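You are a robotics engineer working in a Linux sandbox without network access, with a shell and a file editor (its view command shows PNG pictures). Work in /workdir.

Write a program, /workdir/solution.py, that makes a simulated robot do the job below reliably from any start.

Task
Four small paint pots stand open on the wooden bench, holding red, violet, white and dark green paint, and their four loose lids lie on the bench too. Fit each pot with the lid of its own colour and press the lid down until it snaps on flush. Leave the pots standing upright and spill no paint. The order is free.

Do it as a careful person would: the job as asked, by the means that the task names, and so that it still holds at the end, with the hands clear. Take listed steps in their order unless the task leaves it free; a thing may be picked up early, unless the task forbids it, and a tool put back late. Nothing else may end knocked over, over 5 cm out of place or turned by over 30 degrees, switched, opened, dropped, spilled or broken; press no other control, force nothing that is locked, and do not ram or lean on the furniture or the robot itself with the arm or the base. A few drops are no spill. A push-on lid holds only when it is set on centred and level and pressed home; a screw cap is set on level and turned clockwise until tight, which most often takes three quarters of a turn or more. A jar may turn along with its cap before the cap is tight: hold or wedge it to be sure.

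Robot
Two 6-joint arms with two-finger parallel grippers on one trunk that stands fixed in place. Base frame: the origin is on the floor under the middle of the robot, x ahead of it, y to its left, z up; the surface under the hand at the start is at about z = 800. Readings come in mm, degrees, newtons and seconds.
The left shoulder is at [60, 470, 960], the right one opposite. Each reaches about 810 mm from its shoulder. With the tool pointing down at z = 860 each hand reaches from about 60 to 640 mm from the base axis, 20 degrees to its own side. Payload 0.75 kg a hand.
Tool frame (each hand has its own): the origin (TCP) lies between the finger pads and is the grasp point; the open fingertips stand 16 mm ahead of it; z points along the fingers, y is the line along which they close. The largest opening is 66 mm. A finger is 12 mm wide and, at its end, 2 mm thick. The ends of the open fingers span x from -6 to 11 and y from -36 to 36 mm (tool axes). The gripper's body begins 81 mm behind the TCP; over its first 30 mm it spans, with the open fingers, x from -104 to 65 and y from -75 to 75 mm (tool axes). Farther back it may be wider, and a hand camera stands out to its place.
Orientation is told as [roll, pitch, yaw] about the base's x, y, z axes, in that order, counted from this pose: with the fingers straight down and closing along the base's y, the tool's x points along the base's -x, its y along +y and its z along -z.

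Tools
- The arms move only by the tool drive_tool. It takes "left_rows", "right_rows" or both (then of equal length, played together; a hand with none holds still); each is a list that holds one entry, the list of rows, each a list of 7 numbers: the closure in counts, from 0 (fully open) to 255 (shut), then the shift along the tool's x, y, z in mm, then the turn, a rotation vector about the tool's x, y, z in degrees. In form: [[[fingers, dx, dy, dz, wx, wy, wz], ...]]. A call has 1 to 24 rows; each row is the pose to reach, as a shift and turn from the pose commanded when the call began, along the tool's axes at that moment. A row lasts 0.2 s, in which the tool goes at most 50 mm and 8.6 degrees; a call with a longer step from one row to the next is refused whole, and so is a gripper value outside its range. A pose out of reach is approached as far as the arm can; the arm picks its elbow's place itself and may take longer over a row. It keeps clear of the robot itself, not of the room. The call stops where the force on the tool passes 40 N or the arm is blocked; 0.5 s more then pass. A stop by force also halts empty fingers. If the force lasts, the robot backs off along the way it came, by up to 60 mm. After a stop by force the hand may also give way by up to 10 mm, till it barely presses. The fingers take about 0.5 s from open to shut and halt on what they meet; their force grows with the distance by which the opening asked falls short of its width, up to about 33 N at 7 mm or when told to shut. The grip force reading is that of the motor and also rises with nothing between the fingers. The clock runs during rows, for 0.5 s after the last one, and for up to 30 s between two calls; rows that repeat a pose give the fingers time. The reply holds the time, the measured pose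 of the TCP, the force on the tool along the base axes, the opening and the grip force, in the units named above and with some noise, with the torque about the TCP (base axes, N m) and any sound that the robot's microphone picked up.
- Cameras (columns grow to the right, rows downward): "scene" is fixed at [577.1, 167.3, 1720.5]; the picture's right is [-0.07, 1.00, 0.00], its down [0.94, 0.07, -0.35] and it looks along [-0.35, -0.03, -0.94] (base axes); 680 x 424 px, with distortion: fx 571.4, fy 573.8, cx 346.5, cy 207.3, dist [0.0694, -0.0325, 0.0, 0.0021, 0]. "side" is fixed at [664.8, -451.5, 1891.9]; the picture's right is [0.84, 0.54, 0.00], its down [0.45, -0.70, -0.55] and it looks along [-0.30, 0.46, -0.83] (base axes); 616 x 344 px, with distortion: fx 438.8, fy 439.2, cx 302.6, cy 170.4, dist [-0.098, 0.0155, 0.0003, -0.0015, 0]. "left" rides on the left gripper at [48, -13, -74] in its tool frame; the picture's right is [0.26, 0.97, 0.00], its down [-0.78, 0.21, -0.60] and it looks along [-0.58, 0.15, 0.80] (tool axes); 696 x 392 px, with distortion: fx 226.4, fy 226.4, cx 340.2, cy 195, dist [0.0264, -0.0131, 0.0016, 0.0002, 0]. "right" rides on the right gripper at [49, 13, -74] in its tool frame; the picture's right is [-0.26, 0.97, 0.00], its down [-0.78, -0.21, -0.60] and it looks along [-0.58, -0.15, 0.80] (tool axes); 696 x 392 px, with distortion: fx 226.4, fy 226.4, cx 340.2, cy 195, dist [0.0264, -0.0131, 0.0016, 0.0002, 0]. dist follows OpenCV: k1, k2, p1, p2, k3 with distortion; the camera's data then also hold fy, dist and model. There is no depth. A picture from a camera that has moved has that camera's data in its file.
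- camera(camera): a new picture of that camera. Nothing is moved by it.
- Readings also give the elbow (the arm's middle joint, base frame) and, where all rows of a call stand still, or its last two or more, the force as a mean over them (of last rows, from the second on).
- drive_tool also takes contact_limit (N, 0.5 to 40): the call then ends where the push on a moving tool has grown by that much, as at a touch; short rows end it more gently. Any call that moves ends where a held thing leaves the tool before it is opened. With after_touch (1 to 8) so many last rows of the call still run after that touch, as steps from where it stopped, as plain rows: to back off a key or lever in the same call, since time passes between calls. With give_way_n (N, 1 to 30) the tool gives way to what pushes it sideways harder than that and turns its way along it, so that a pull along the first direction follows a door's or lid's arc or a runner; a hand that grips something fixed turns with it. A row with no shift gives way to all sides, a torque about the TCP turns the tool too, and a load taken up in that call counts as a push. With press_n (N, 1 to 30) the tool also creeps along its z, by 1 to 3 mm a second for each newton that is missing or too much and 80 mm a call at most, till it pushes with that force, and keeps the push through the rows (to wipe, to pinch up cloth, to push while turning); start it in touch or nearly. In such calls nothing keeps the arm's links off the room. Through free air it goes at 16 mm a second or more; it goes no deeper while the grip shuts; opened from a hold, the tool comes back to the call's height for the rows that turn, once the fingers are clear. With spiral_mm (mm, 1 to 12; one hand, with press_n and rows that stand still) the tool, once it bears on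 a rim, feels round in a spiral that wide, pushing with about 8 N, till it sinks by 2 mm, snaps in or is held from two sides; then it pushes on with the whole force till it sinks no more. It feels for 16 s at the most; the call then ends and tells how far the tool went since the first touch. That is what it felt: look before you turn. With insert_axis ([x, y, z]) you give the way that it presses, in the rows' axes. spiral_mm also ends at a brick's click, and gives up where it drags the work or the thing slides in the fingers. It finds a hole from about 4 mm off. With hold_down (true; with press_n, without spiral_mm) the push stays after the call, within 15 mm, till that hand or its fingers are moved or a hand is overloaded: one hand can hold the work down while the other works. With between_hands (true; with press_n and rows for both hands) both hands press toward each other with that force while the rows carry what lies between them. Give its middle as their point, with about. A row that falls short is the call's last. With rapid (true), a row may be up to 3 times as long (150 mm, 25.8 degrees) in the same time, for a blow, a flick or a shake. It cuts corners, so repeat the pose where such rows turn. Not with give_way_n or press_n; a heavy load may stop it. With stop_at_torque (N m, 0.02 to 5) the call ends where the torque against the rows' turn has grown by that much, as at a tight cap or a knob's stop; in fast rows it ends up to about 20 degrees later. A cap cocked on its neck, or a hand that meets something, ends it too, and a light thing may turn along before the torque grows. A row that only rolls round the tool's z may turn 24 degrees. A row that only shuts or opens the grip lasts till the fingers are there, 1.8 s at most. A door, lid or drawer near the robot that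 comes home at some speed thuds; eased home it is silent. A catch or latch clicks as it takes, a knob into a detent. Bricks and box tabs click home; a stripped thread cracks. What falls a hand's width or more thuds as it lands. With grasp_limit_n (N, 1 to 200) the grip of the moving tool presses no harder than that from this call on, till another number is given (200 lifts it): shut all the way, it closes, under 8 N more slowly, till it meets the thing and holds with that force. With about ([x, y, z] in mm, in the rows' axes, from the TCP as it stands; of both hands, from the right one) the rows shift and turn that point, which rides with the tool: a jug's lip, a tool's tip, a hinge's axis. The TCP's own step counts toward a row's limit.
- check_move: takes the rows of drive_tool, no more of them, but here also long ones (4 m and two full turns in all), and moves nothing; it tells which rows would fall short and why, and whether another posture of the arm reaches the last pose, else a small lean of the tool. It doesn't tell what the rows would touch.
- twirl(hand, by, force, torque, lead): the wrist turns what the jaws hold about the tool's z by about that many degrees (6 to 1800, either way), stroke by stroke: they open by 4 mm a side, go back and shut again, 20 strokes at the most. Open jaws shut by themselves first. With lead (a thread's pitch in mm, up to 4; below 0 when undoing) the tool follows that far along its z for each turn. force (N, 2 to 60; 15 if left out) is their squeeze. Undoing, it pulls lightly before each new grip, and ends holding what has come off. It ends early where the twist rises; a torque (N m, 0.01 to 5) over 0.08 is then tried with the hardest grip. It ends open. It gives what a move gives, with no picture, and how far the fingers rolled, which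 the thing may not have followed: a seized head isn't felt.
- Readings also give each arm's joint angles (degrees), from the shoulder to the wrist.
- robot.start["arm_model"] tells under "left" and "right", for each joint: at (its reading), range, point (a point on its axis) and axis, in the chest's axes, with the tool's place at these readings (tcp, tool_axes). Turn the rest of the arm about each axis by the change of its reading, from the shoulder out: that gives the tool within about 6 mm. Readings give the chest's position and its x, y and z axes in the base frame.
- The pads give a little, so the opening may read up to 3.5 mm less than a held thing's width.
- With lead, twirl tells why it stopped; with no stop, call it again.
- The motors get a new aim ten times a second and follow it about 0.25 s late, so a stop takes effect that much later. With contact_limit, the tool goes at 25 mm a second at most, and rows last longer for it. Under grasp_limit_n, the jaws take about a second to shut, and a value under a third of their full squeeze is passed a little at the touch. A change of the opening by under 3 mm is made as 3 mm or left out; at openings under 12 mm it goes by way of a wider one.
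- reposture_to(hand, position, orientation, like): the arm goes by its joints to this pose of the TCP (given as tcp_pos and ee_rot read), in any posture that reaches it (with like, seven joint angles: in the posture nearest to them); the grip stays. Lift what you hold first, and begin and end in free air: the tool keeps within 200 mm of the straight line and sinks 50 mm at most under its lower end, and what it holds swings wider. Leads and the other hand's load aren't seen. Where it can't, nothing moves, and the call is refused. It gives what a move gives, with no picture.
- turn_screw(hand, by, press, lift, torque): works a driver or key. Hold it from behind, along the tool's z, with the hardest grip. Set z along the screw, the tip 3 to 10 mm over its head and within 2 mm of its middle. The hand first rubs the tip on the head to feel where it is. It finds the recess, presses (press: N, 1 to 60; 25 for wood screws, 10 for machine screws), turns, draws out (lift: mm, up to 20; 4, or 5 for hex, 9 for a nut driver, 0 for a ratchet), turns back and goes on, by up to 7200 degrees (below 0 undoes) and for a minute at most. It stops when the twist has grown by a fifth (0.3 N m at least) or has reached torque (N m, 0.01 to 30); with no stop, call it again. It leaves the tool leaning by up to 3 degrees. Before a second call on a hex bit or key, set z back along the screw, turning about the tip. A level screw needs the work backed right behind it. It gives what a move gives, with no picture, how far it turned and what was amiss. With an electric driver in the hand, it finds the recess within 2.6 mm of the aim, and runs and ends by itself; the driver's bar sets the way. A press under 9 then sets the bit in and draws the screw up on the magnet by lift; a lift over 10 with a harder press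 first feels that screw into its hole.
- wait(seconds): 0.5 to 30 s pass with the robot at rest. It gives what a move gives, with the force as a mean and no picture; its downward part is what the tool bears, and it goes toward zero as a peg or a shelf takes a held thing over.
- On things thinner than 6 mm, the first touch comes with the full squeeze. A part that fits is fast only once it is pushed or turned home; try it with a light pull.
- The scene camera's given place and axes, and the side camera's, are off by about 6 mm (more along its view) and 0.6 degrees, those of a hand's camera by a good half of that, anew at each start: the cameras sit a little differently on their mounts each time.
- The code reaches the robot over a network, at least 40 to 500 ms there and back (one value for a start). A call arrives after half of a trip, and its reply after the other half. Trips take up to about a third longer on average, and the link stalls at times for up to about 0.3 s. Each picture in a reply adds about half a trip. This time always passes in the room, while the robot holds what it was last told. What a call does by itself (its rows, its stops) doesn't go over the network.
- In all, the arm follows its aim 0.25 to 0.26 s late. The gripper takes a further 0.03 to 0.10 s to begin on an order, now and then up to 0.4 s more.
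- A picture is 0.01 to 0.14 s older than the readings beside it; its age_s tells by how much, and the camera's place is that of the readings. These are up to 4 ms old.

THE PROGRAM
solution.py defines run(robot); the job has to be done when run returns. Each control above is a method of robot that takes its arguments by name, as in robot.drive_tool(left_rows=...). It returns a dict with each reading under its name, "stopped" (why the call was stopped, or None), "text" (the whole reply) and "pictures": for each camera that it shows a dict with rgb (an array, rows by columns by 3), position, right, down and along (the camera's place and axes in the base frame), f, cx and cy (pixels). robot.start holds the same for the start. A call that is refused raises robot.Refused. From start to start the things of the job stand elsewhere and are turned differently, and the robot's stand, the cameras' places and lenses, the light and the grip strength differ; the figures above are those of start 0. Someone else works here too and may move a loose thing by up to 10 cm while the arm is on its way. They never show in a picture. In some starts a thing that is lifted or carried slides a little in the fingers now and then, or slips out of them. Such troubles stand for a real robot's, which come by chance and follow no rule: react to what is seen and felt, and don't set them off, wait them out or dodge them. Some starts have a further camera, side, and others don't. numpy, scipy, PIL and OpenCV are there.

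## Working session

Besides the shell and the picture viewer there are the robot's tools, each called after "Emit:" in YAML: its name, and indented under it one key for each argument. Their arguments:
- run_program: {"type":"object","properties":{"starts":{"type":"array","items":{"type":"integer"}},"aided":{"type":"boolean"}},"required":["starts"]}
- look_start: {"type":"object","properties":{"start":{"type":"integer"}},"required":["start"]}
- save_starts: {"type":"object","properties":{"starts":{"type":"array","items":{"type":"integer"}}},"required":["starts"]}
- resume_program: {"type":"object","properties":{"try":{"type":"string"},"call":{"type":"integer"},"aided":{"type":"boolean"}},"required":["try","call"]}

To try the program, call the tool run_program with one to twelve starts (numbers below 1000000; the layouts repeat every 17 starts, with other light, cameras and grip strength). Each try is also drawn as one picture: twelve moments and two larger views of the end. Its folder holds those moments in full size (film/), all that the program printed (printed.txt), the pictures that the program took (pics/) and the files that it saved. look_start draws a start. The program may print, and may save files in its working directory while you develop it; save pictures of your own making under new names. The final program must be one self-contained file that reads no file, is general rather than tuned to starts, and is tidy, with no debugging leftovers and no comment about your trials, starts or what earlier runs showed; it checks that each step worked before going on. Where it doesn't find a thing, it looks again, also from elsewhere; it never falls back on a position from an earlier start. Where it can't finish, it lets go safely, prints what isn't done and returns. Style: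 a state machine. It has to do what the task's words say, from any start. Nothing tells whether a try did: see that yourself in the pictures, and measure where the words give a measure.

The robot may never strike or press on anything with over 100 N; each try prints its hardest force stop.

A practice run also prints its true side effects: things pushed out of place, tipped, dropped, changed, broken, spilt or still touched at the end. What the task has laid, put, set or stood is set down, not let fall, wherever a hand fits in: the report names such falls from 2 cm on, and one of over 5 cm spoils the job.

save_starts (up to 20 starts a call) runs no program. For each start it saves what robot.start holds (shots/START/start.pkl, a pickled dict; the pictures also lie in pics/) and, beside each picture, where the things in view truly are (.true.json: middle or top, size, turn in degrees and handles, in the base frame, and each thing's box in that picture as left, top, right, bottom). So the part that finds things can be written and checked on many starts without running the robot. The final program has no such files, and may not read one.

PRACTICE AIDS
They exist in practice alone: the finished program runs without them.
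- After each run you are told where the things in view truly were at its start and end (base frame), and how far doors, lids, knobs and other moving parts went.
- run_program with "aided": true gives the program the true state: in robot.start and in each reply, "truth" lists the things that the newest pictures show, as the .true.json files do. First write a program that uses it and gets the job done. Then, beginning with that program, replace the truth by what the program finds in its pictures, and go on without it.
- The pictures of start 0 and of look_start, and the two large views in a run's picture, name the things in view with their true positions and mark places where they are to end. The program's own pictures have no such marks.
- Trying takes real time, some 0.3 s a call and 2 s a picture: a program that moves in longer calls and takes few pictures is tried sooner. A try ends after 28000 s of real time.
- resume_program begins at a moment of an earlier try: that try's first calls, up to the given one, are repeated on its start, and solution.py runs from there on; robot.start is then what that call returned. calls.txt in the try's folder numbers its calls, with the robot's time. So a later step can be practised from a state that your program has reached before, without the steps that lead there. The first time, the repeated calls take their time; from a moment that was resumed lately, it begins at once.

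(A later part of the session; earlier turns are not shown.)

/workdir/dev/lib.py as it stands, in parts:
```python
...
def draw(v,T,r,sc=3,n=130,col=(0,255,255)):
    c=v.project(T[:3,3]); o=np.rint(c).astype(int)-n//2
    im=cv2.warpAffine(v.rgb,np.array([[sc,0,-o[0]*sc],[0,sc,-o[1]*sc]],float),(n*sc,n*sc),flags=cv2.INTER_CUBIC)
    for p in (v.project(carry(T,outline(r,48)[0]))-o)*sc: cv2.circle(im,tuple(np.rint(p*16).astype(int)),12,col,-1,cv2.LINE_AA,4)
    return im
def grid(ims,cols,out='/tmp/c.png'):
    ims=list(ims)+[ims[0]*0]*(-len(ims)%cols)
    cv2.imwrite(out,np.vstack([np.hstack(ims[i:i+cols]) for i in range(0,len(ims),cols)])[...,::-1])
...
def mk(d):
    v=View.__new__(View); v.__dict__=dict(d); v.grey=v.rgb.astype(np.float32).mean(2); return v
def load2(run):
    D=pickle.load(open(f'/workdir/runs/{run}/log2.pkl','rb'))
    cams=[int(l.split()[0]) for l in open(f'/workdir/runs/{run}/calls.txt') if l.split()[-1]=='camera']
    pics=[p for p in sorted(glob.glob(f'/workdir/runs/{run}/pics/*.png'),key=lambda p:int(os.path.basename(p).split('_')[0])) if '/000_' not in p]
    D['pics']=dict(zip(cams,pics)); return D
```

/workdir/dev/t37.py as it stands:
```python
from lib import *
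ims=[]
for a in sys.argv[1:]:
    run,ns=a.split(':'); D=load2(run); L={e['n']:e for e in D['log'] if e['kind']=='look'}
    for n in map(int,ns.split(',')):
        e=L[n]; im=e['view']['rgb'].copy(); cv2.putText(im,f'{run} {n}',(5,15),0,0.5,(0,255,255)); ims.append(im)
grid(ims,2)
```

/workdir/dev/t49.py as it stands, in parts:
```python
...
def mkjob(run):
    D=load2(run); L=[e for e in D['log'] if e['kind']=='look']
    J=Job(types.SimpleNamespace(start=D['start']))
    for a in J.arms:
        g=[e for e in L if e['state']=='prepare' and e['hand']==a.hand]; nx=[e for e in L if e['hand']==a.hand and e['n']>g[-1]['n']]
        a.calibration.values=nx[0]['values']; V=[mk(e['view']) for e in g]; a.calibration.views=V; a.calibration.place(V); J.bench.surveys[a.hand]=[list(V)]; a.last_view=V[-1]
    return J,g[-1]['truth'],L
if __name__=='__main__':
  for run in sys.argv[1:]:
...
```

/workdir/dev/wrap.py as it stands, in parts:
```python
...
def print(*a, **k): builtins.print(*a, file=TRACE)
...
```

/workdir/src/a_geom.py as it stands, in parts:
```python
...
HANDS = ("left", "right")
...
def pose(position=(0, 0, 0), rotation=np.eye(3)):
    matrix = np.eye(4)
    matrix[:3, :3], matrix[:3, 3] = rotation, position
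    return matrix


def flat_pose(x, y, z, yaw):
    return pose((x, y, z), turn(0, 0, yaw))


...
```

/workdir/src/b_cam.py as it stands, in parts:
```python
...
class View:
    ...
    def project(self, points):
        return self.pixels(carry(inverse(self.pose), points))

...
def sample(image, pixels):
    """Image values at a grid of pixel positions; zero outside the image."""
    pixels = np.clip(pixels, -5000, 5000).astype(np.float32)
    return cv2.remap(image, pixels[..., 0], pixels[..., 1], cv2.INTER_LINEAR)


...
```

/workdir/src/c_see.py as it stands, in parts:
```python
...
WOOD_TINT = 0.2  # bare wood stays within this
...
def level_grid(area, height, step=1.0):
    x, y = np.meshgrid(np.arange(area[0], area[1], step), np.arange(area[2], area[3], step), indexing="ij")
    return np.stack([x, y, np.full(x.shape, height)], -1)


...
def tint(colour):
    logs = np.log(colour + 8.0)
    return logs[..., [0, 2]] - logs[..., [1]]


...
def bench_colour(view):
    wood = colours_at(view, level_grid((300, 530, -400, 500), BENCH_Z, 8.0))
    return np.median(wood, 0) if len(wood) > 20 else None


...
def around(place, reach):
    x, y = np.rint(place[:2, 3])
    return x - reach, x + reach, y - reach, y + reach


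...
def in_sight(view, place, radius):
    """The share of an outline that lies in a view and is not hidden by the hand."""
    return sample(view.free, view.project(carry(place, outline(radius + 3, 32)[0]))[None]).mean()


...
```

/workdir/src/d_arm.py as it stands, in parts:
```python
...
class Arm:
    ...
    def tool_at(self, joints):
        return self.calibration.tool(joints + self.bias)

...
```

Emit:
run_program:
  starts: [2,4,5,6,8,12]
  aided: true

```text
start 2: the program ran to its end; ended at 1675 s after 792 calls; force stops 0; side effects: none; picture: runs/033_start2/film.png
truly, at the start (base frame, mm): red paint pot middle [466.0, 331.0, 830.0], turned 89.0 degrees; violet paint pot middle [453.0, 77.0, 830.0], turned -90.0 degrees; white paint pot middle [451.0, -81.0, 830.0], turned 18.0 degrees; dark green paint pot middle [423.0, -256.0, 830.0], turned -3.0 degrees; violet pot lid middle [370.0, 220.0, 804.0], turned -90.0 degrees; white pot lid middle [370.0, -140.0, 804.0], turned -90.0 degrees; red pot lid middle [370.0, 100.0, 804.0], turned -90.0 degrees; dark green pot lid middle [370.0, -20.0, 804.0], turned -90.0 degrees; fine brush middle [490.0, 34.0, 803.0], turned 85.0 degrees; agate burnisher middle [518.0, -260.0, 806.0], turned 90.0 degrees; gessoed panel middle [615.0, 215.0, 809.0], turned -91.0 degrees; varnish brush middle [547.0, -273.0, 806.0], turned 90.0 degrees; gilded panel middle [615.0, 75.0, 809.0], turned -89.0 degrees; bole brush middle [575.0, -270.0, 805.0], turned 90.0 degrees; bare lime panel middle [615.0, 355.0, 809.0], turned -88.0 degrees; finished olive panel middle [615.0, -65.0, 809.0], turned -92.0 degrees
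truly, at the end (base frame, mm): red paint pot middle [464.0, 331.0, 830.0], turned 90.0 degrees; violet paint pot middle [452.0, 78.0, 830.0], turned -89.0 degrees; white paint pot middle [450.0, -82.0, 830.0], turned 18.0 degrees; dark green paint pot middle [422.0, -258.0, 830.0], turned -3.0 degrees; red pot lid middle [464.0, 331.0, 860.0], turned -180.0 degrees; dark green pot lid middle [422.0, -258.0, 860.0], turned 178.0 degrees; agate burnisher middle [518.0, -260.0, 806.0], turned 90.0 degrees; sanding block middle [570.0, -440.0, 815.0], turned 0.0 degrees; water mister trigger middle [575.0, -654.0, 980.0], turned to -0.0 degrees (shut 0.0, open 20.0); sponge middle [570.0, -520.0, 816.0]; varnish brush middle [547.0, -273.0, 806.0], turned 90.0 degrees; violet pot lid middle [452.0, 78.0, 860.0], turned -89.0 degrees; bole brush middle [575.0, -270.0, 805.0], turned 90.0 degrees; white pot lid middle [450.0, -82.0, 860.0], turned 18.0 degrees; bare lime panel middle [615.0, 355.0, 809.0], turned -88.0 degrees
truly, parts that move: water mister trigger turns from 0 (shut) to 20 (open) degrees: -0 at the start, -0 to -0 on the way, -0 at the end; light box power button slides from 0 (shut) to 2 (open) mm: -0 at the start, -0 to -0 on the way, -0 at the end
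4 flush; bring: the lid has slipped out of the fingers; bring: the lid has slipped out of the fingers; bring: the lid has slipped out of the fingers; grasp: the fingers did not close on the red lid; bring: the lid has slipped out of the fingers

start 4: the program ran to its end; ended at 1833 s after 953 calls; force stops 1, the hardest at 40 N; side effects: none; picture: runs/033_start4/film.png
truly, at the start (base frame, mm): red paint pot middle [376.0, 308.0, 830.0], turned 64.0 degrees; violet paint pot middle [481.0, 185.0, 830.0], turned 45.0 degrees; white paint pot middle [443.0, 59.0, 830.0], turned 122.0 degrees; dark green paint pot middle [425.0, -259.0, 830.0], turned 4.0 degrees; violet pot lid middle [370.0, 220.0, 804.0], turned -90.0 degrees; fine brush middle [470.0, 240.0, 803.0], turned -147.0 degrees; red pot lid middle [370.0, 100.0, 804.0], turned -90.0 degrees; dark green pot lid middle [370.0, -20.0, 804.0], turned -90.0 degrees; white pot lid middle [370.0, -140.0, 804.0], turned -90.0 degrees; gessoed panel middle [615.0, 215.0, 809.0], turned -91.0 degrees; bare lime panel middle [615.0, 355.0, 809.0], turned -88.0 degrees; gilded panel middle [615.0, 75.0, 809.0], turned -89.0 degrees; gilding drawer middle [469.0, 107.0, 670.0], slid to 0.0 (shut 0.0, open 340.0); agate burnisher middle [518.0, -260.0, 806.0], turned 90.0 degrees; brush drawer middle [469.0, 462.0, 670.0], slid to 0.0 (shut 0.0, open 340.0); finished olive panel middle [615.0, -65.0, 809.0], turned -92.0 degrees
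truly, at the end (base frame, mm): red paint pot middle [375.0, 308.0, 830.0], turned 63.0 degrees; violet paint pot middle [481.0, 184.0, 830.0], turned 44.0 degrees; white paint pot middle [443.0, 58.0, 830.0], turned 121.0 degrees; dark green paint pot middle [422.0, -258.0, 830.0], turned 4.0 degrees; red pot lid middle [375.0, 308.0, 860.0], turned -117.0 degrees; dark green pot lid middle [422.0, -258.0, 860.0], turned -81.0 degrees; fine brush middle [467.0, 240.0, 803.0], turned -144.0 degrees; violet pot lid middle [481.0, 184.0, 860.0], turned -136.0 degrees; agate burnisher middle [518.0, -260.0, 806.0], turned 90.0 degrees; sanding block middle [570.0, -440.0, 815.0], turned 0.0 degrees; water mister trigger middle [575.0, -654.0, 980.0], turned to -0.0 degrees (shut 0.0, open 20.0); sponge middle [570.0, -520.0, 816.0]; varnish brush middle [547.0, -273.0, 806.0], turned 90.0 degrees; bole brush middle [575.0, -270.0, 805.0], turned 90.0 degrees; bare lime panel middle [614.0, 357.0, 809.0], turned -90.0 degrees; brush drawer middle [469.0, 462.0, 670.0], slid to 0.0 (shut 0.0, open 340.0)
truly, parts that move: gilding drawer slides from 0 (shut) to 340 (open) mm: 0 at the start, 0 to 0 on the way, 0 at the end; brush drawer slides from 0 (shut) to 340 (open) mm: 0 at the start, 0 to 0 on the way, 0 at the end; water mister trigger turns from 0 (shut) to 20 (open) degrees: -0 at the start, -0 to -0 on the way, -0 at the end; light box power button slides from 0 (shut) to 2 (open) mm: -0 at the start, -0 to -0 on the way, -0 at the end; card drawer slides from 0 (shut) to 340 (open) mm: 0 at the start, 0 to 0 on the way, 0 at the end
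4 flush; grasp: the lid has slipped out of the fingers; bring: the lid has slipped out of the fingers; bring: the lid has slipped out of the fingers; bring: the lid has slipped out of the fingers; bring: the lid has slipped out of the fingers

start 5: the program ran to its end; ended at 1675 s after 801 calls; force stops 0; side effects: none; picture: runs/033_start5/film.png
truly, at the start (base frame, mm): red paint pot middle [369.0, 249.0, 830.0], turned -28.0 degrees; violet paint pot middle [454.0, 80.0, 830.0], turned 135.0 degrees; white paint pot middle [461.0, -91.0, 830.0], turned 76.0 degrees; dark green paint pot middle [442.0, -185.0, 830.0], turned 171.0 degrees; violet pot lid middle [370.0, 170.0, 804.0], turned -90.0 degrees; fine brush middle [390.0, 89.0, 803.0], turned -45.0 degrees; red pot lid middle [370.0, 50.0, 804.0], turned -90.0 degrees; dark green pot lid middle [370.0, -70.0, 804.0], turned -90.0 degrees; white pot lid middle [370.0, -190.0, 804.0], turned -90.0 degrees; gessoed panel middle [615.0, 165.0, 809.0], turned -91.0 degrees; gilded panel middle [615.0, 25.0, 809.0], turned -89.0 degrees; gilding drawer middle [469.0, 57.0, 670.0], slid to 0.0 (shut 0.0, open 340.0); bare lime panel middle [615.0, 305.0, 809.0], turned -88.0 degrees; agate burnisher middle [518.0, -310.0, 806.0], turned 90.0 degrees; finished olive panel middle [615.0, -115.0, 809.0], turned -92.0 degrees; varnish brush middle [547.0, -323.0, 806.0], turned 90.0 degrees
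truly, at the end (base frame, mm): red paint pot middle [368.0, 250.0, 830.0], turned -28.0 degrees; violet paint pot middle [454.0, 80.0, 830.0], turned 135.0 degrees; white paint pot middle [461.0, -91.0, 830.0], turned 76.0 degrees; dark green paint pot middle [440.0, -186.0, 830.0], turned 171.0 degrees; red pot lid middle [368.0, 250.0, 860.0], turned 62.0 degrees; violet pot lid middle [405.0, 233.0, 827.0], turned -84.0 degrees; dark green pot lid middle [440.0, -186.0, 860.0], turned -99.0 degrees; agate burnisher middle [518.0, -310.0, 806.0], turned 90.0 degrees; varnish brush middle [547.0, -323.0, 806.0], turned 90.0 degrees; sanding block middle [570.0, -490.0, 815.0], turned 0.0 degrees; bole brush middle [575.0, -320.0, 805.0], turned 90.0 degrees; sponge middle [570.0, -570.0, 816.0]; white pot lid middle [461.0, -91.0, 860.0], turned -14.0 degrees; drying rack middle [630.0, 520.0, 850.0], turned -90.0 degrees; fine brush middle [390.0, 89.0, 803.0], turned -45.0 degrees; water mister trigger middle [575.0, -704.0, 980.0], turned to -0.0 degrees (shut 0.0, open 20.0)
truly, parts that move: gilding drawer slides from 0 (shut) to 340 (open) mm: 0 at the start, 0 to 0 on the way, 0 at the end; brush drawer slides from 0 (shut) to 340 (open) mm: 0 at the start, 0 to 0 on the way, 0 at the end; water mister trigger turns from 0 (shut) to 20 (open) degrees: -0 at the start, -0 to -0 on the way, -0 at the end; light box power button slides from 0 (shut) to 2 (open) mm: -0 at the start, -0 to -0 on the way, -0 at the end; card drawer slides from 0 (shut) to 340 (open) mm: 0 at the start, 0 to 0 on the way, 0 at the end
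3 flush; bring: the lid has slipped out of the fingers; bring: the lid has slipped out of the fingers; bring: the lid has slipped out of the fingers; grasp: something is in the way of the fingers; grasp: something is in the way of the fingers; grasp: something is in the way of the fingers; bring: the lid has slipped out of the fingers; Not done: the violet pot is not closed.

start 6: the program ran to its end; ended at 1792 s after 865 calls; force stops 0; side effects: none; picture: runs/033_start6/film.png
truly, at the start (base frame, mm): red paint pot middle [466.0, 250.0, 830.0], turned -172.0 degrees; violet paint pot middle [467.0, 94.0, 830.0], turned -2.0 degrees; white paint pot middle [482.0, -12.0, 830.0], turned 148.0 degrees; dark green paint pot middle [453.0, -145.0, 830.0], turned -123.0 degrees; dark green pot lid middle [370.0, -70.0, 804.0], turned -90.0 degrees; white pot lid middle [370.0, -190.0, 804.0], turned -90.0 degrees; red pot lid middle [370.0, 50.0, 804.0], turned -90.0 degrees; agate burnisher middle [518.0, -310.0, 806.0], turned 90.0 degrees; finished olive panel middle [615.0, -115.0, 809.0], turned -92.0 degrees; varnish brush middle [547.0, -323.0, 806.0], turned 90.0 degrees; violet pot lid middle [370.0, 170.0, 804.0], turned -90.0 degrees; fine brush middle [517.0, 130.0, 817.0], turned 170.0 degrees; bole brush middle [575.0, -320.0, 805.0], turned 90.0 degrees; gilded panel middle [615.0, 25.0, 809.0], turned -89.0 degrees; flat gesso brush middle [625.0, -320.0, 808.0], turned 90.0 degrees; drying rack middle [630.0, 520.0, 850.0], turned -90.0 degrees
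truly, at the end (base frame, mm): red paint pot middle [464.0, 250.0, 830.0], turned -172.0 degrees; violet paint pot middle [464.0, 95.0, 830.0], turned -1.0 degrees; white paint pot middle [481.0, -11.0, 830.0], turned 149.0 degrees; dark green paint pot middle [455.0, -148.0, 830.0], turned -123.0 degrees; red pot lid middle [464.0, 250.0, 860.0], turned 10.0 degrees; agate burnisher middle [518.0, -310.0, 806.0], turned 90.0 degrees; dark green pot lid middle [455.0, -148.0, 860.0], turned 58.0 degrees; varnish brush middle [547.0, -323.0, 806.0], turned 90.0 degrees; sanding block middle [570.0, -490.0, 815.0], turned 0.0 degrees; bole brush middle [575.0, -320.0, 805.0], turned 90.0 degrees; sponge middle [570.0, -570.0, 816.0]; violet pot lid middle [464.0, 95.0, 860.0], turned -92.0 degrees; drying rack middle [630.0, 520.0, 850.0], turned -90.0 degrees; water mister trigger middle [575.0, -704.0, 980.0], turned to -0.0 degrees (shut 0.0, open 20.0)
truly, parts that move: light box power button slides from 0 (shut) to 2 (open) mm: -0 at the start, -0 to -0 on the way, -0 at the end; water mister trigger turns from 0 (shut) to 20 (open) degrees: -0 at the start, -0 to -0 on the way, -0 at the end
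4 flush; bring: the lid has slipped out of the fingers; set_on: the lid has slipped out of the fingers; bring: the lid has slipped out of the fingers; bring: the lid has slipped out of the fingers; grasp: the fingers hold only the edge of the violet lid; bring: the lid has slipped out of the fingers; bring: the lid has slipped out of the fingers

start 8: the program ran to its end; ended at 1609 s after 728 calls; force stops 0; side effects: none; picture: runs/033_start8/film.png
truly, at the start (base frame, mm): red paint pot middle [418.0, 313.0, 830.0], turned 10.0 degrees; violet paint pot middle [445.0, 109.0, 830.0], turned -170.0 degrees; white paint pot middle [445.0, -135.0, 830.0], turned 80.0 degrees; dark green paint pot middle [436.0, -213.0, 830.0], turned -117.0 degrees; white pot lid middle [370.0, -140.0, 804.0], turned -90.0 degrees; dark green pot lid middle [370.0, -20.0, 804.0], turned -90.0 degrees; violet pot lid middle [370.0, 220.0, 804.0], turned -90.0 degrees; red pot lid middle [370.0, 100.0, 804.0], turned -90.0 degrees; fine brush middle [410.0, 61.0, 803.0], turned 4.0 degrees; agate burnisher middle [518.0, -260.0, 806.0], turned 90.0 degrees; varnish brush middle [547.0, -273.0, 806.0], turned 90.0 degrees; finished olive panel middle [615.0, -65.0, 809.0], turned -92.0 degrees; gessoed panel middle [615.0, 215.0, 809.0], turned -91.0 degrees; bole brush middle [575.0, -270.0, 805.0], turned 90.0 degrees; gilded panel middle [615.0, 75.0, 809.0], turned -89.0 degrees
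truly, at the end (base frame, mm): red paint pot middle [417.0, 313.0, 830.0], turned 10.0 degrees; violet paint pot middle [444.0, 110.0, 830.0], turned -170.0 degrees; white paint pot middle [445.0, -135.0, 830.0], turned 81.0 degrees; dark green paint pot middle [434.0, -214.0, 830.0], turned -117.0 degrees; red pot lid middle [417.0, 313.0, 860.0], turned -79.0 degrees; dark green pot lid middle [434.0, -214.0, 860.0], turned -116.0 degrees; white pot lid middle [445.0, -135.0, 860.0], turned -100.0 degrees; agate burnisher middle [518.0, -260.0, 806.0], turned 90.0 degrees; sanding block middle [570.0, -440.0, 815.0], turned 0.0 degrees; water mister trigger middle [575.0, -654.0, 980.0], turned to -0.0 degrees (shut 0.0, open 20.0); sponge middle [570.0, -520.0, 816.0]; violet pot lid middle [444.0, 110.0, 860.0], turned 100.0 degrees; varnish brush middle [547.0, -273.0, 806.0], turned 90.0 degrees; bole brush middle [575.0, -270.0, 805.0], turned 90.0 degrees; bare lime panel middle [615.0, 355.0, 809.0], turned -88.0 degrees; drying rack middle [630.0, 570.0, 850.0], turned -90.0 degrees
truly, parts that move: gilding drawer slides from 0 (shut) to 340 (open) mm: 0 at the start, 0 to 0 on the way, 0 at the end; light box power button slides from 0 (shut) to 2 (open) mm: -0 at the start, -0 to -0 on the way, -0 at the end; water mister trigger turns from 0 (shut) to 20 (open) degrees: -0 at the start, -0 to -0 on the way, -0 at the end; card drawer slides from 0 (shut) to 340 (open) mm: 0 at the start, 0 to 0 on the way, 0 at the end
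4 flush; bring: the lid has slipped out of the fingers; bring: the lid has slipped out of the fingers; bring: the lid has slipped out of the fingers; bring: the lid has slipped out of the fingers

start 12: the program ran to its end; ended at 2209 s after 935 calls; force stops 1, the hardest at 40 N; side effects: none; picture: runs/033_start12/film.png
truly, at the start (base frame, mm): red paint pot middle [466.0, 175.0, 830.0], turned -156.0 degrees; violet paint pot middle [471.0, 70.0, 830.0], turned -69.0 degrees; white paint pot middle [460.0, -10.0, 830.0], turned 19.0 degrees; dark green paint pot middle [396.0, -256.0, 830.0], turned -98.0 degrees; red pot lid middle [370.0, 100.0, 804.0], turned -90.0 degrees; violet pot lid middle [370.0, 220.0, 804.0], turned -90.0 degrees; white pot lid middle [370.0, -140.0, 804.0], turned -90.0 degrees; dark green pot lid middle [370.0, -20.0, 804.0], turned -90.0 degrees; fine brush middle [514.0, 39.0, 803.0], turned 99.0 degrees; agate burnisher middle [518.0, -260.0, 806.0], turned 90.0 degrees; varnish brush middle [547.0, -273.0, 806.0], turned 90.0 degrees; bole brush middle [575.0, -270.0, 805.0], turned 90.0 degrees; gilded panel middle [615.0, 75.0, 809.0], turned -89.0 degrees; gessoed panel middle [615.0, 215.0, 809.0], turned -91.0 degrees; finished olive panel middle [615.0, -65.0, 809.0], turned -92.0 degrees; flat gesso brush middle [625.0, -270.0, 808.0], turned 90.0 degrees
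truly, at the end (base frame, mm): red paint pot middle [466.0, 175.0, 830.0], turned -156.0 degrees; violet paint pot middle [470.0, 68.0, 830.0], turned -70.0 degrees; white paint pot middle [457.0, -13.0, 830.0], turned 19.0 degrees; dark green paint pot middle [395.0, -257.0, 830.0], turned -98.0 degrees; dark green pot lid middle [395.0, -257.0, 860.0], turned -10.0 degrees; sanding block middle [570.0, -440.0, 815.0], turned 0.0 degrees; agate burnisher middle [518.0, -260.0, 806.0], turned 90.0 degrees; water mister trigger middle [575.0, -654.0, 980.0], turned to -0.0 degrees (shut 0.0, open 20.0); sponge middle [570.0, -520.0, 816.0]; varnish brush middle [547.0, -273.0, 806.0], turned 90.0 degrees; bole brush middle [575.0, -270.0, 805.0], turned 90.0 degrees; teaspoon middle [565.0, -585.0, 807.0], turned 0.0 degrees; bare lime panel middle [618.0, 366.0, 809.0], turned -93.0 degrees
truly, parts that move: water mister trigger turns from 0 (shut) to 20 (open) degrees: -0 at the start, -0 to -0 on the way, -0 at the end; light box power button slides from 0 (shut) to 2 (open) mm: -0 at the start, -0 to -0 on the way, -0 at the end
3 flush; bring: the lid has slipped out of the fingers; bring: the lid has slipped out of the fingers; bring: the lid has slipped out of the fingers; bring: the lid has slipped out of the fingers; grasp: the white lid lies where the violet one was expected; bring: the lid is not seen between the fingers; grasp: the violet lid lies where the red one was expected; find_lid: the hand cannot get at the red lid; Not done: the red pot is not closed.
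```

```bash
cd /workdir; for r in runs/033_*; do echo == $r; grep "DROP\|FELL\|^[a-z_]*: \|\] drag" $r/trace.txt | grep -v "slipped" | uniq | cut -c1-120; done
```

```text
== runs/033_start12
   FELL dark green [400.0, -156.0, 808.0] tilt 9 found True
   DROP red [458.99 137.13 890.25]
   FELL red [481.0, 103.0, 827.0] tilt 90 found False
   DROP violet [452.62 104.97 901.17]
   FELL red [481.0, 103.0, 827.0] tilt 89 found True
   FELL violet [442.0, 125.0, 804.0] tilt 180 found False
   FELL red [481.0, 103.0, 827.0] tilt 89 found True
   FELL violet [442.0, 125.0, 804.0] tilt 180 found False
   DROP white [435.   -63.82 898.17]
   FELL red [481.0, 103.0, 827.0] tilt 89 found True
   FELL violet [442.0, 125.0, 804.0] tilt 180 found True
   FELL white [448.0, -66.0, 804.0] tilt 0 found False
   FELL red [481.0, 103.0, 827.0] tilt 89 found True
   FELL violet [442.0, 125.0, 804.0] tilt 180 found True
   FELL white [448.0, -66.0, 804.0] tilt 0 found False
grasp: the white lid lies where the violet one was expected
bring: the lid is not seen between the fingers
[568] drag red right (30, 2.4, '') 
grasp: the violet lid lies where the red one was expected
   FELL red [475.0, 103.0, 827.0] tilt 90 found False
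   FELL violet [339.0, 9.0, 804.0] tilt 0 found True
   FELL red [475.0, 103.0, 827.0] tilt 90 found False
   FELL violet [339.0, 9.0, 804.0] tilt 0 found True
   FELL red [488.0, 119.0, 806.0] tilt 6 found True
find_lid: the hand cannot get at the red lid
[834] drag red left (-12, 8.5, '') 
[854] drag red left (-12, 8.5, '') 
[873] drag red left (-12, 8.5, '') 
   FELL red [525.0, 124.0, 806.0] tilt 6 found True
== runs/033_start2
   DROP white [ 406.8  -112.47  891.13]
   FELL white [380.0, -105.0, 804.0] tilt 180 found True
   DROP dark green [398.   -75.71 892.8 ]
   FELL dark green [367.0, -64.0, 804.0] tilt 180 found True
   DROP red [486.62 305.46 888.79]
   FELL red [503.0, 217.0, 804.0] tilt 180 found True
grasp: the fingers did not close on the red lid
   DROP violet [435.86 115.49 897.93]
   FELL violet [397.0, 142.0, 804.0] tilt 180 found True
== runs/033_start4
   FELL dark green [368.0, -20.0, 804.0] tilt 0 found True
   DROP dark green [ 446.35 -232.73  890.93]
   FELL dark green [482.0, -158.0, 804.0] tilt 180 found True
   DROP red [398.57 281.32 890.11]
   FELL red [450.0, 228.0, 809.0] tilt 170 found True
   DROP violet [438.53 188.77 896.35]
   FELL violet [415.0, 160.0, 804.0] tilt 180 found True
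   DROP white [447.69  17.66 902.5 ]
   FELL white [504.0, -69.0, 804.0] tilt 180 found True
== runs/033_start5
   DROP white [ 434.81 -124.74  896.21]
   FELL white [364.0, -149.0, 804.0] tilt 180 found True
   DROP dark green [ 429.29 -129.72  889.37]
   FELL dark green [398.0, -148.0, 804.0] tilt 180 found True
   DROP red [398.35 220.87 891.84]
   FELL red [504.0, 173.0, 804.0] tilt 180 found True
grasp: something is in the way of the fingers
   DROP violet [437.66 105.22 898.43]
   FELL violet [405.0, 233.0, 827.0] tilt 90 found False
== runs/033_start6
   DROP dark green [ 431.13 -100.16  887.76]
   FELL dark green [417.0, -103.0, 804.0] tilt 0 found True
   FELL dark green [462.0, -143.0, 862.0] tilt 9 found True
   DROP violet [429.74 110.17 897.99]
   FELL violet [332.0, 58.0, 809.0] tilt 170 found True
   FELL violet [466.0, 90.0, 862.0] tilt 7 found True
grasp: the fingers hold only the edge of the violet lid
   DROP red [468.16 127.1  889.74]
   FELL red [434.0, 183.0, 804.0] tilt 180 found True
   DROP white [ 427.41 -123.93  893.9 ]
   FELL white [409.0, -103.0, 804.0] tilt 180 found True
== runs/033_start8
   DROP dark green [422.84 -99.93 891.15]
   FELL dark green [390.0, -67.0, 804.0] tilt 180 found True
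   DROP white [ 422.22 -121.16  890.09]
   FELL white [339.0, -82.0, 804.0] tilt 180 found True
   DROP red [422.83 264.4  891.91]
   FELL red [477.0, 246.0, 804.0] tilt 180 found True
   DROP violet [423.34 153.23 896.39]
   FELL violet [409.0, 189.0, 804.0] tilt 180 found True
```

```bash
cd /workdir/dev; cat > t59.py <<'E'
from lib import *
ims=[]
for run,p,lo,hi in (('033_start5',(405,233,827),700,900),('033_start12',(481,103,827),150,330)):
    D=load2(run); L=[e for e in D['log'] if e['kind']=='look']
    T=flat_pose(*p,0)
    S=[e for e in L if e['state']=='search' and lo<e['n']<hi and any(t.get('tilt',0)>80 and t.get('tilt',0)<100 for k,t in e['truth'].items() if 'pot lid' in k)]
    S.sort(key=lambda e:np.linalg.norm(e['view']['pose'][:3,3]-T[:3,3])); print(run,[e['n'] for e in S])
    seen=[]
    for e in S:
        v=mk(e['view'])
        if in_sight(v,T,27)>0.8 and all(np.linalg.norm(v.pose[:3,3]-p)>20 for p in seen) and len(seen)<8:
            seen.append(v.pose[:3,3]); ims.append(draw(v,T,1,sc=2,n=150))
    ims+= [ims[0]*0]*(-len(ims)%4)
grid(ims,4)
E
python t59.py
```

```text
033_start5 [800, 732, 753, 741, 791, 744, 794, 797, 729, 747, 735, 750, 738, 788, 723, 720, 726, 713, 784, 716, 763, 781, 766, 778, 710, 775, 760, 772, 769, 707, 757, 701, 704]
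033_start12 [314, 215, 212, 311, 265, 308, 218, 271, 305, 268, 209, 262, 237, 259, 200, 249, 302, 240, 327, 324, 252, 222, 234, 203, 321, 246, 255, 231, 318, 206, 243, 225, 228]
```

View /tmp/c.png

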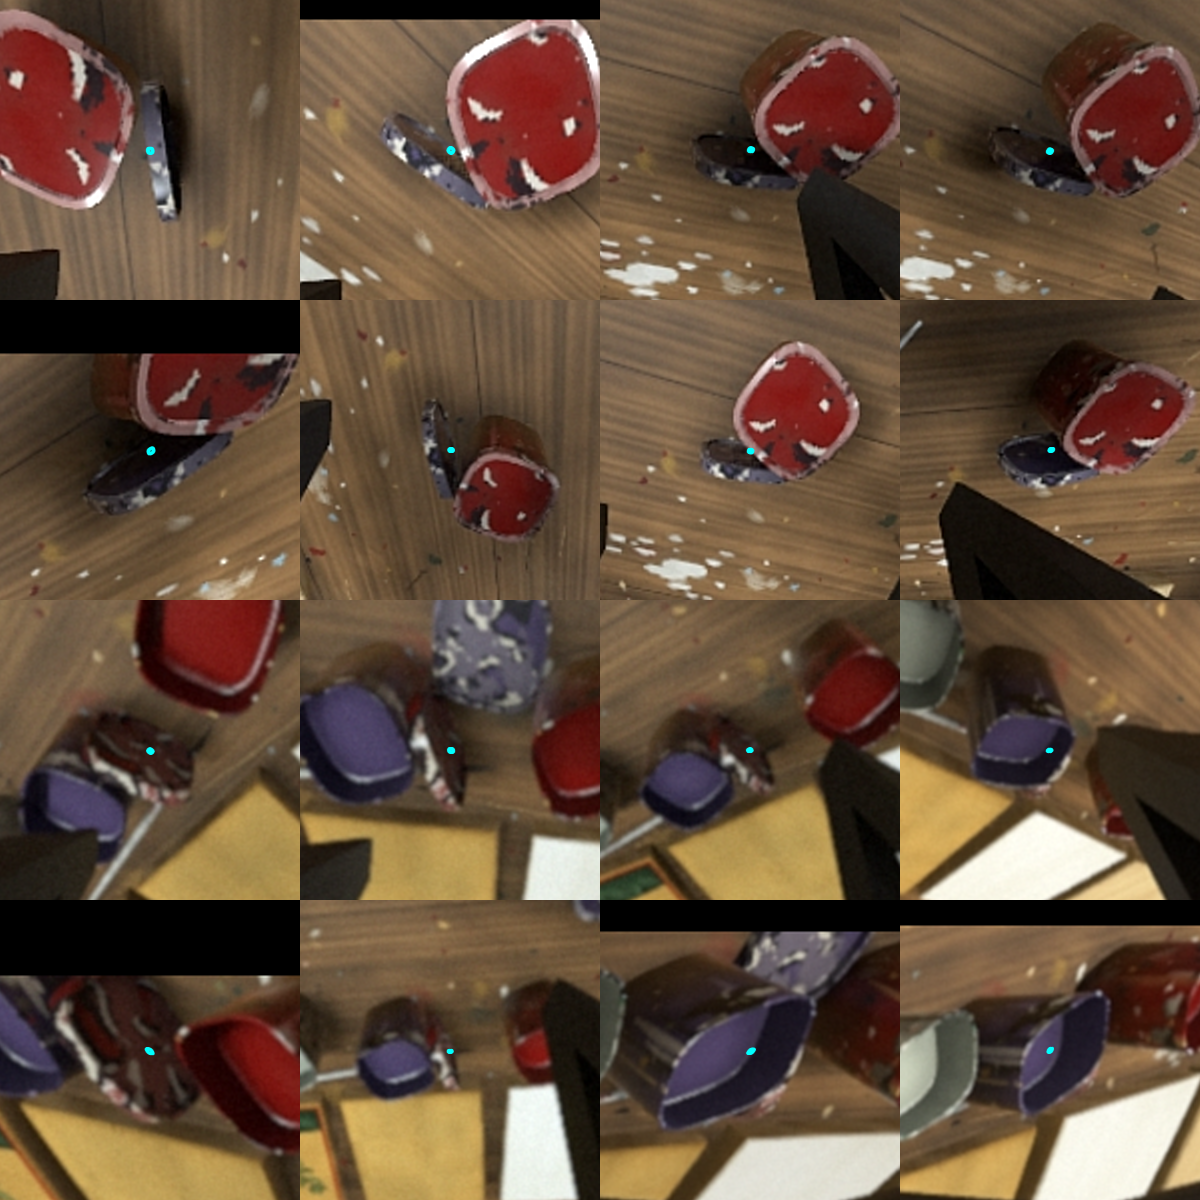

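```bash
cd /workdir/dev; cat > t60.py <<'E'
from lib import *
CASES=(('033_start5',(405,233,827),700,900),('033_start12',(481,103,827),150,330),('032_start124',(453,-138,823),143,260))
def searches(run,lo,hi):
    D=load2(run); L=[e for e in D['log'] if e['kind']=='look' and e['state']=='search' and lo<e['n']<hi]
    G=[]
    for e in L:
        if not G or G[-1][-1]['hand']!=e['hand'] or e['n']-G[-1][-1]['n']>4 or len(G[-1])>=7 : G.append([])
        G[-1].append(e)
    return G
def solid(views,grid):
    hits,cover=np.zeros(grid.shape[:2]),np.zeros(grid.shape[:2])
    for view in views:
        wood=bench_colour(view)
        if wood is None: continue
        odd=(np.linalg.norm(tint(cv2.GaussianBlur(view.rgb.astype(np.float32),(0,0),0.8))-tint(wood),axis=2)>WOOD_TINT).astype(np.uint8)
        odd=cv2.morphologyEx(odd,cv2.MORPH_CLOSE,np.ones((5,5),np.uint8))
        px=view.project(grid); seen=sample(view.free,px)
        hits+=seen*sample(odd.astype(np.float32),px); cover+=seen
    return hits/(cover+0.3)
if __name__=='__main__':
  ims=[]
  for run,p,lo,hi in CASES:
    G=searches(run,lo,hi); print(run,[(g[0]['hand'],len(g)) for g in G])
    for g in G[:6]:
        V=[mk(e['view']) for e in g]
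        s=np.mean([solid(V,level_grid(around(flat_pose(*p,0),100),z,1.0)) for z in (822,827,832)],0)
        im=cv2.applyColorMap(np.clip((s-0.5)*510,0,255).astype(np.uint8),cv2.COLORMAP_VIRIDIS)[::-1,::-1,::-1].copy(); cv2.circle(im,(100,100),2,(255,0,0),-1); cv2.putText(im,g[0]['hand'],(5,15),0,0.5,(255,255,255)); ims.append(im)
    ims+=[ims[0]*0]*(-len(ims)%6)
  grid(ims,6)
E
python t60.py
```

```text
033_start5 [('right', 6), ('left', 7), ('left', 5), ('right', 7), ('right', 3), ('left', 5)]
033_start12 [('left', 7), ('right', 7), ('right', 5), ('left', 5), ('left', 5), ('right', 4)]
032_start124 [('right', 5), ('left', 7), ('left', 5), ('right', 7), ('right', 5), ('left', 7), ('left', 1)]
```

View /tmp/c.png

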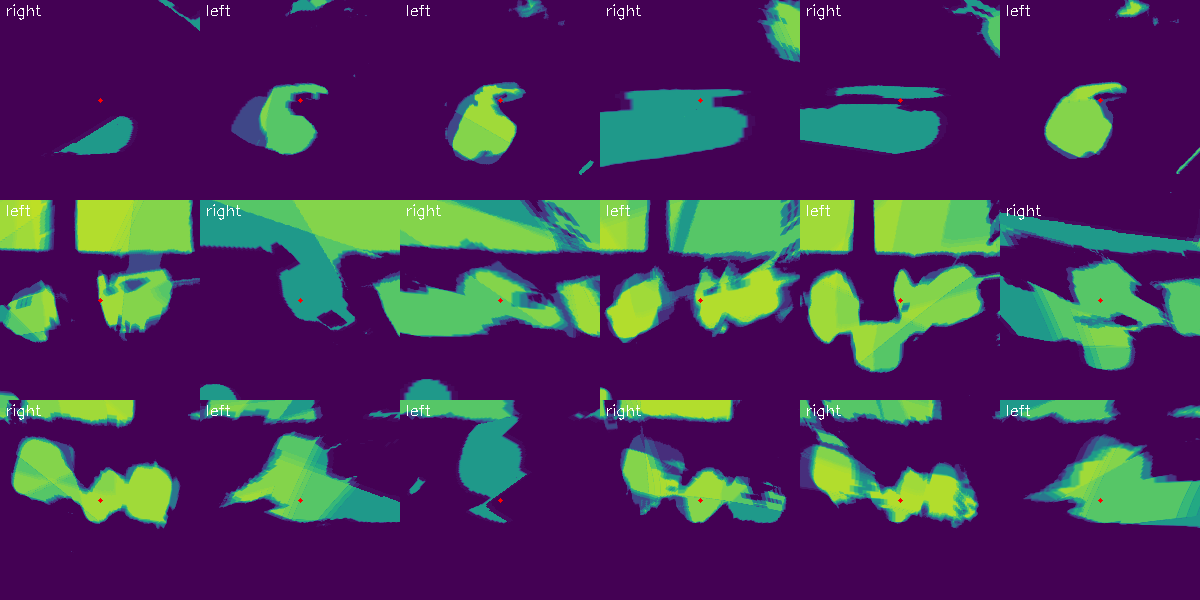

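```bash
cd /workdir/dev; cat > t61.py <<'E'
from t60 import *
def unique(run,lo,hi,h):
    D=load2(run); L=[e for e in D['log'] if e['kind']=='look' and e['state']=='search' and lo<e['n']<hi and e['hand']==h]
    out=[]
    for e in L:
        if all(np.linalg.norm(e['view']['pose'][:3,3]-o['view']['pose'][:3,3])>12 for o in out): out.append(e)
    return [mk(e['view']) for e in out]
def solid(views,grid):
    hits,cover=np.zeros(grid.shape[:2]),np.zeros(grid.shape[:2])
    for view in views:
        wood=bench_colour(view)
        if wood is None: continue
        odd=(np.linalg.norm(tint(cv2.GaussianBlur(view.rgb.astype(np.float32),(0,0),0.8))-tint(wood),axis=2)>WOOD_TINT).astype(np.uint8)
        odd=cv2.morphologyEx(odd,cv2.MORPH_CLOSE,np.ones((5,5),np.uint8))
        px=view.project(grid); seen=sample(view.free,px)*np.minimum(view.focus[0]/np.linalg.norm(view.pose[:3,3]-grid,axis=2),1)**2
        hits+=seen*sample(odd.astype(np.float32),px); cover+=seen
    return hits/(cover+0.1)
CASES=(('033_start5',(405,233,827),695,900),('033_start12',(481,103,827),150,330),('032_start124',(453,-138,823),143,260))
if __name__=='__main__':
  ims=[]
  for run,p,lo,hi in CASES:
    for h in HANDS:
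        V=unique(run,lo,hi,h); print(run,h,len(V))
        for z in (815,827,840):
            s=solid(V,level_grid(around(flat_pose(*p,0),100),z,1.0))
            im=cv2.applyColorMap(np.clip((s-0.6)*640,0,255).astype(np.uint8),cv2.COLORMAP_VIRIDIS)[::-1,::-1,::-1].copy(); cv2.circle(im,(100,100),2,(255,0,0),-1); cv2.putText(im,f'{h} {z}',(5,15),0,0.5,(255,255,255)); ims.append(im)
  grid(ims,6)
E
python t61.py
```

```text
033_start5 left 16
033_start5 right 16
033_start12 left 16
033_start12 right 15
032_start124 left 16
032_start124 right 17
```

View /tmp/c.png

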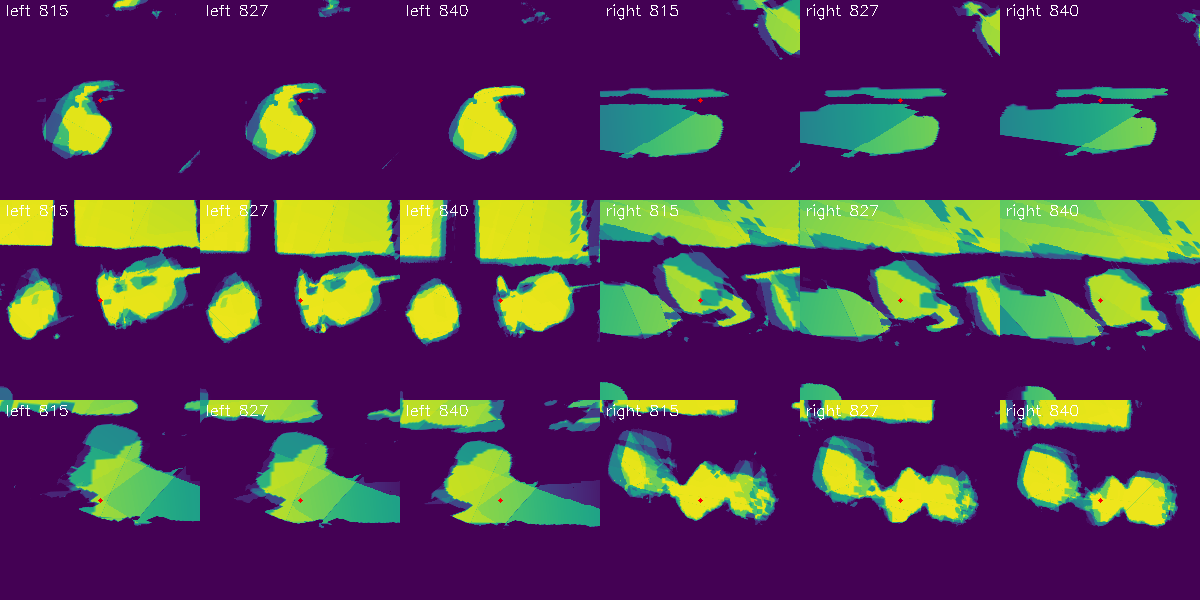

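```bash
cd /workdir; sed -n '/^\[5[5-9][0-9]\] drag/,$p' runs/033_start12/trace.txt | grep -v "^    *\(look\|bear\|recog\|share\|seen\|reach\)" | cut -c1-190 | sed -n '1,22p;50,100p'; grep -n -B8 -A3 "in the way" runs/033_start5/trace.txt | cut -c1-150 | head -40
```

```text
[568] drag red right (30, 2.4, '') 
[594] choose red left (30, 2.4, '') 
[594] find_pot red left (8, 0.5, '') 
    measure [465.8  169.31 859.1 ] gap [-0.2  -0.69 -0.5   0.    0.   -6.51]
[603] find_lid red left (8, 0.5, '') 
[609] grasp red left (8, 0.5, '') c0.1 q[51. 38. 81. -8. 56. 51.]
    measure [399.74  81.13 805.49] gap [ 0.74  0.13 -1.51  0.02  0.09  2.92]
      UNDERSIDE
[619] turn_over red left (8, 0.5, '') 
[638] put_down red right (8, 0.5, '') 
     bare (array([335.,   0.]), np.float64(0.2)) left 0
[643] choose red right (8, 0.5, '') 
[644] find_pot red left (0, 0.5, '') 
    measure [465.68 169.35 859.05] gap [-0.32  0.35 -0.55  0.    0.   -6.64]
[653] find_lid red left (0, 0.5, '') 
[659] grasp red left (0, 0.5, '') c0.0 q[59. 47. 64. -1. 70. 18.]
    measure [337.79   4.38 805.5 ] gap [-0.21  0.38 -1.5   0.02  0.07 -0.25]
grasp: the violet lid lies where the red one was expected
[663] recover red left (0, 0.5, '') 
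[665] choose red left (0, 0.5, '') 
[665] search red left (0, 0.5, '') 
     pots {'red': [467, 170], 'vio': [470, 61], 'whi': [455, -20], 'dar': [388, -263]} lids {'vio': [338, 6, 807]}
[824] find_pot red left (-12, 8.5, '') 
    measure [465.82 169.27 859.2 ] gap [ 0.82 -0.73 -0.4  -0.    0.   -7.76]
[833] find_lid red left (-12, 8.5, '') 
find_lid: the hand cannot get at the red lid
[833] recover red left (-12, 8.5, '') 
[834] choose red left (-12, 8.5, '') 
[834] drag red left (-12, 8.5, '') 
[854] choose red left (-12, 8.5, '') 
[854] drag red left (-12, 8.5, '') 
[873] choose red left (-12, 8.5, '') 
[873] drag red left (-12, 8.5, '') 
      STOP 883 stopped in row 3 (left hand): the force on the tool passed its limit at 40 N (the readings are from after the stop); the commanded pose is now the measured one
[891] choose red left (-12, 8.5, '') 
[891] search None left (-12, 8.5, '') 
     pots {'red': [467, 170], 'vio': [468, 63], 'whi': [455, -18], 'dar': [388, -263]} lids {'red': [525, 120, 807]}
   FELL red [525.0, 124.0, 806.0] tilt 6 found True
[934] choose None right (-12, 8.5, '') 
[934] finish None right (-12, 8.5, '') 
Not done: the red pot is not closed.
calls 935 real 3321 {('relay', 'dark green'): 0, ('pick', 'dark green'): 2, 'setback': 8, 'search': 11, ('relay', 'red'): 0, ('pick', 'red'): 2, ('relay', 'violet'): 1, ('pick', 'violet'): 2
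184-    measure [374.75 248.11 860.16] gap [ 0.75 -0.89  0.56 -0.    0.    1.87]
185-[473] find_lid red left (8, 1.5, '') 
186-[479] grasp red left (8, 1.5, '') c0.3 q[ 32.  42.  73.   6.  60. -47.]
187-    look 483  w65.7 [] 
188-    recognise [0.14, 0.14, 0.16, 0.12] None
189-    measure [510.4  172.38 805.18] gap [ 1.4   1.38 -1.82  0.1   0.05  4.8 ]
190-      share 0.61
191-      UNDERSIDE
192:grasp: something is in the way of the fingers
193-[484] recover red left (8, 1.5, '') 
194-[486] choose red left (8, 1.5, '') 
195-[486] find_pot red left (0, 0.8, '') 
196-    measure [374.76 248.17 859.84] gap [ 0.76 -0.83  0.24 -0.    0.    1.63]
197-[495] find_lid red left (0, 0.8, '') 
198-[501] grasp red left (0, 0.8, '') c0.3 q[ 34.  46.  65.  -1.  70. -42.]
199-    look 505  w65.7 [] 
200-    recognise [0.15, 0.09, 0.13, 0.12] None
201-    measure [509.86 171.28 805.91] gap [ 0.86  0.28 -1.09  0.05  0.08 -2.  ]
202-      share 0.91
203-      UNDERSIDE
204:grasp: something is in the way of the fingers
205-[506] recover red left (0, 0.8, '') 
206-[508] choose red left (0, 0.8, '') 
207-[508] find_pot red left (8, 1.2, '') 
208-    measure [375.   247.91 859.76] gap [ 0.   -0.09  0.16  0.   -0.   -4.58]
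209-[517] find_lid red left (8, 1.2, '') 
210-[523] grasp red left (8, 1.2, '') c0.3 q[ 32.  42.  73.   6.  60. -47.]
211-    look 527  w65.7 [] 
212-    recognise [0.14, 0.1, 0.16, 0.12] None
213-    measure [510.87 172.32 805.14] gap [ 1.87  1.32 -1.86  0.13  0.09  4.54]
214-      share 0.66
215-      UNDERSIDE
216:grasp: something is in the way of the fingers
217-[528] recover red left (8, 1.2, '') 
218-[530] choose red left (8, 1.2, '') 
219-[530] find_pot red left (16, 1.2, '') 
```

```bash
cd /workdir/dev; sed -n 219,232p ../runs/033_start5/trace.txt | cut -c1-150; cat > t62.py <<'E'
from t49 import *
D=load2('033_start5'); J,T,L=mkjob('033_start5'); a=J.arms[0]
for e in D['log']:
    if e['kind']=='look': a.calibration.values=e['values'] if e['hand']=='left' else a.calibration.values; a.calibration.shift=e['shift'] if e['hand']=='left' else a.calibration.shift
    if e['kind']=='send' and (478<e['n']<486 or 545<e['n']<552): print(e['n'],a.tool_at(e['joints'])[:3,3],'aim',a.tool_at(e['aim'])[:3,3],e['aim']-e['joints'])
E
python t62.py; python - <<'E'
from lib import *
D=load2('033_start12'); print([(e['n'],e['state']) for e in D['log'] if e['kind']=='look' and 825<e['n']<892])
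E
```

```text
[530] find_pot red left (16, 1.2, '') 
    measure [374.85 247.91 860.14] gap [ 0.85 -0.09  0.54  0.    0.    1.72]
[539] find_lid red left (16, 1.2, '') 
[545] grasp red left (16, 1.2, '') c0.4 q[ 29.  39.  80.  14.  51. -55.]
    look 549  w65.7 [] 
    recognise [0.17, 0.13, 0.13, 0.15] None
    measure [510.03 171.13 806.07] gap [ 0.03  0.13 -0.93 -0.02  0.09 -1.89]
      share 0.89
      UNDERSIDE
    bear 0 F[-10.1   5.2   4.4] moved [ 0.97 -1.97  7.88] dq [ 0.16 -0.79 -0.13 -0.14  0.24  0.11]
    bear 0 F[-7.1  3.5  3.6] moved [ 1.69 -2.95  9.27] dq [ 0.07 -0.89 -0.15  0.37  0.12 -0.06]
    look 555 lid-goal [ 1.96 -2.7  -0.02 -0.26  0.26 -1.86] grip [-0.  0.  0.  0.  0.  0.] w52.5 [] 
[556] turn_over red left (16, 1.2, '') 
    look 561  w65.5 [] 
480 [510.29 170.88 903.43] aim [512.95 168.39 918.36] [ 0.03 -1.28 -0.48  0.15 -0.03 -0.04]
481 [510.12 170.3  837.67] aim [514.2  167.51 853.74] [ 0.02 -1.61 -0.14  0.03 -0.26  0.06]
484 [514.39 169.9  832.14] aim [516.08 168.89 837.92] [ 0.   -0.66  0.11  0.   -0.34 -0.13]
485 [514.39 169.9  832.24] aim [516.08 168.89 837.92] [ 0.   -0.65  0.12  0.   -0.35 -0.13]
546 [511.15 171.71 903.67] aim [513.48 170.33 917.55] [-0.09 -1.25 -0.32  0.34  0.06 -0.41]
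547 [510.02 173.48 836.9 ] aim [514.64 169.73 853.  ] [ 0.02 -1.37 -0.55  0.31  0.06 -0.38]
550 [510.5  172.21 826.18] aim [515.25 169.26 838.4 ] [ 0.07 -0.97 -0.59 -0.15 -0.02  0.34]
551 [511.84 170.08 819.11] aim [515.6  169.08 825.53] [-0.15 -0.48 -0.32  0.2  -0.17 -0.1 ]
[(827, 'find_pot'), (830, 'find_pot'), (833, 'find_pot'), (837, 'drag'), (840, 'drag'), (851, 'drag'), (854, 'drag'), (857, 'drag'), (860, 'drag'), (870, 'drag'), (873, 'drag'), (876, 'drag'), (879, 'drag'), (888, 'drag'), (891, 'drag')]
```

```bash
cd /workdir/dev; python t37.py 033_start5:483,549 033_start12:837,851,860,891; sed -n '484,486p' ../runs/033_start5/calls.txt | cut -c1-200
```

```text
484 1033.1 s drive_tool
485 1034.5 s drive_tool
486 1037.0 s drive_tool
```

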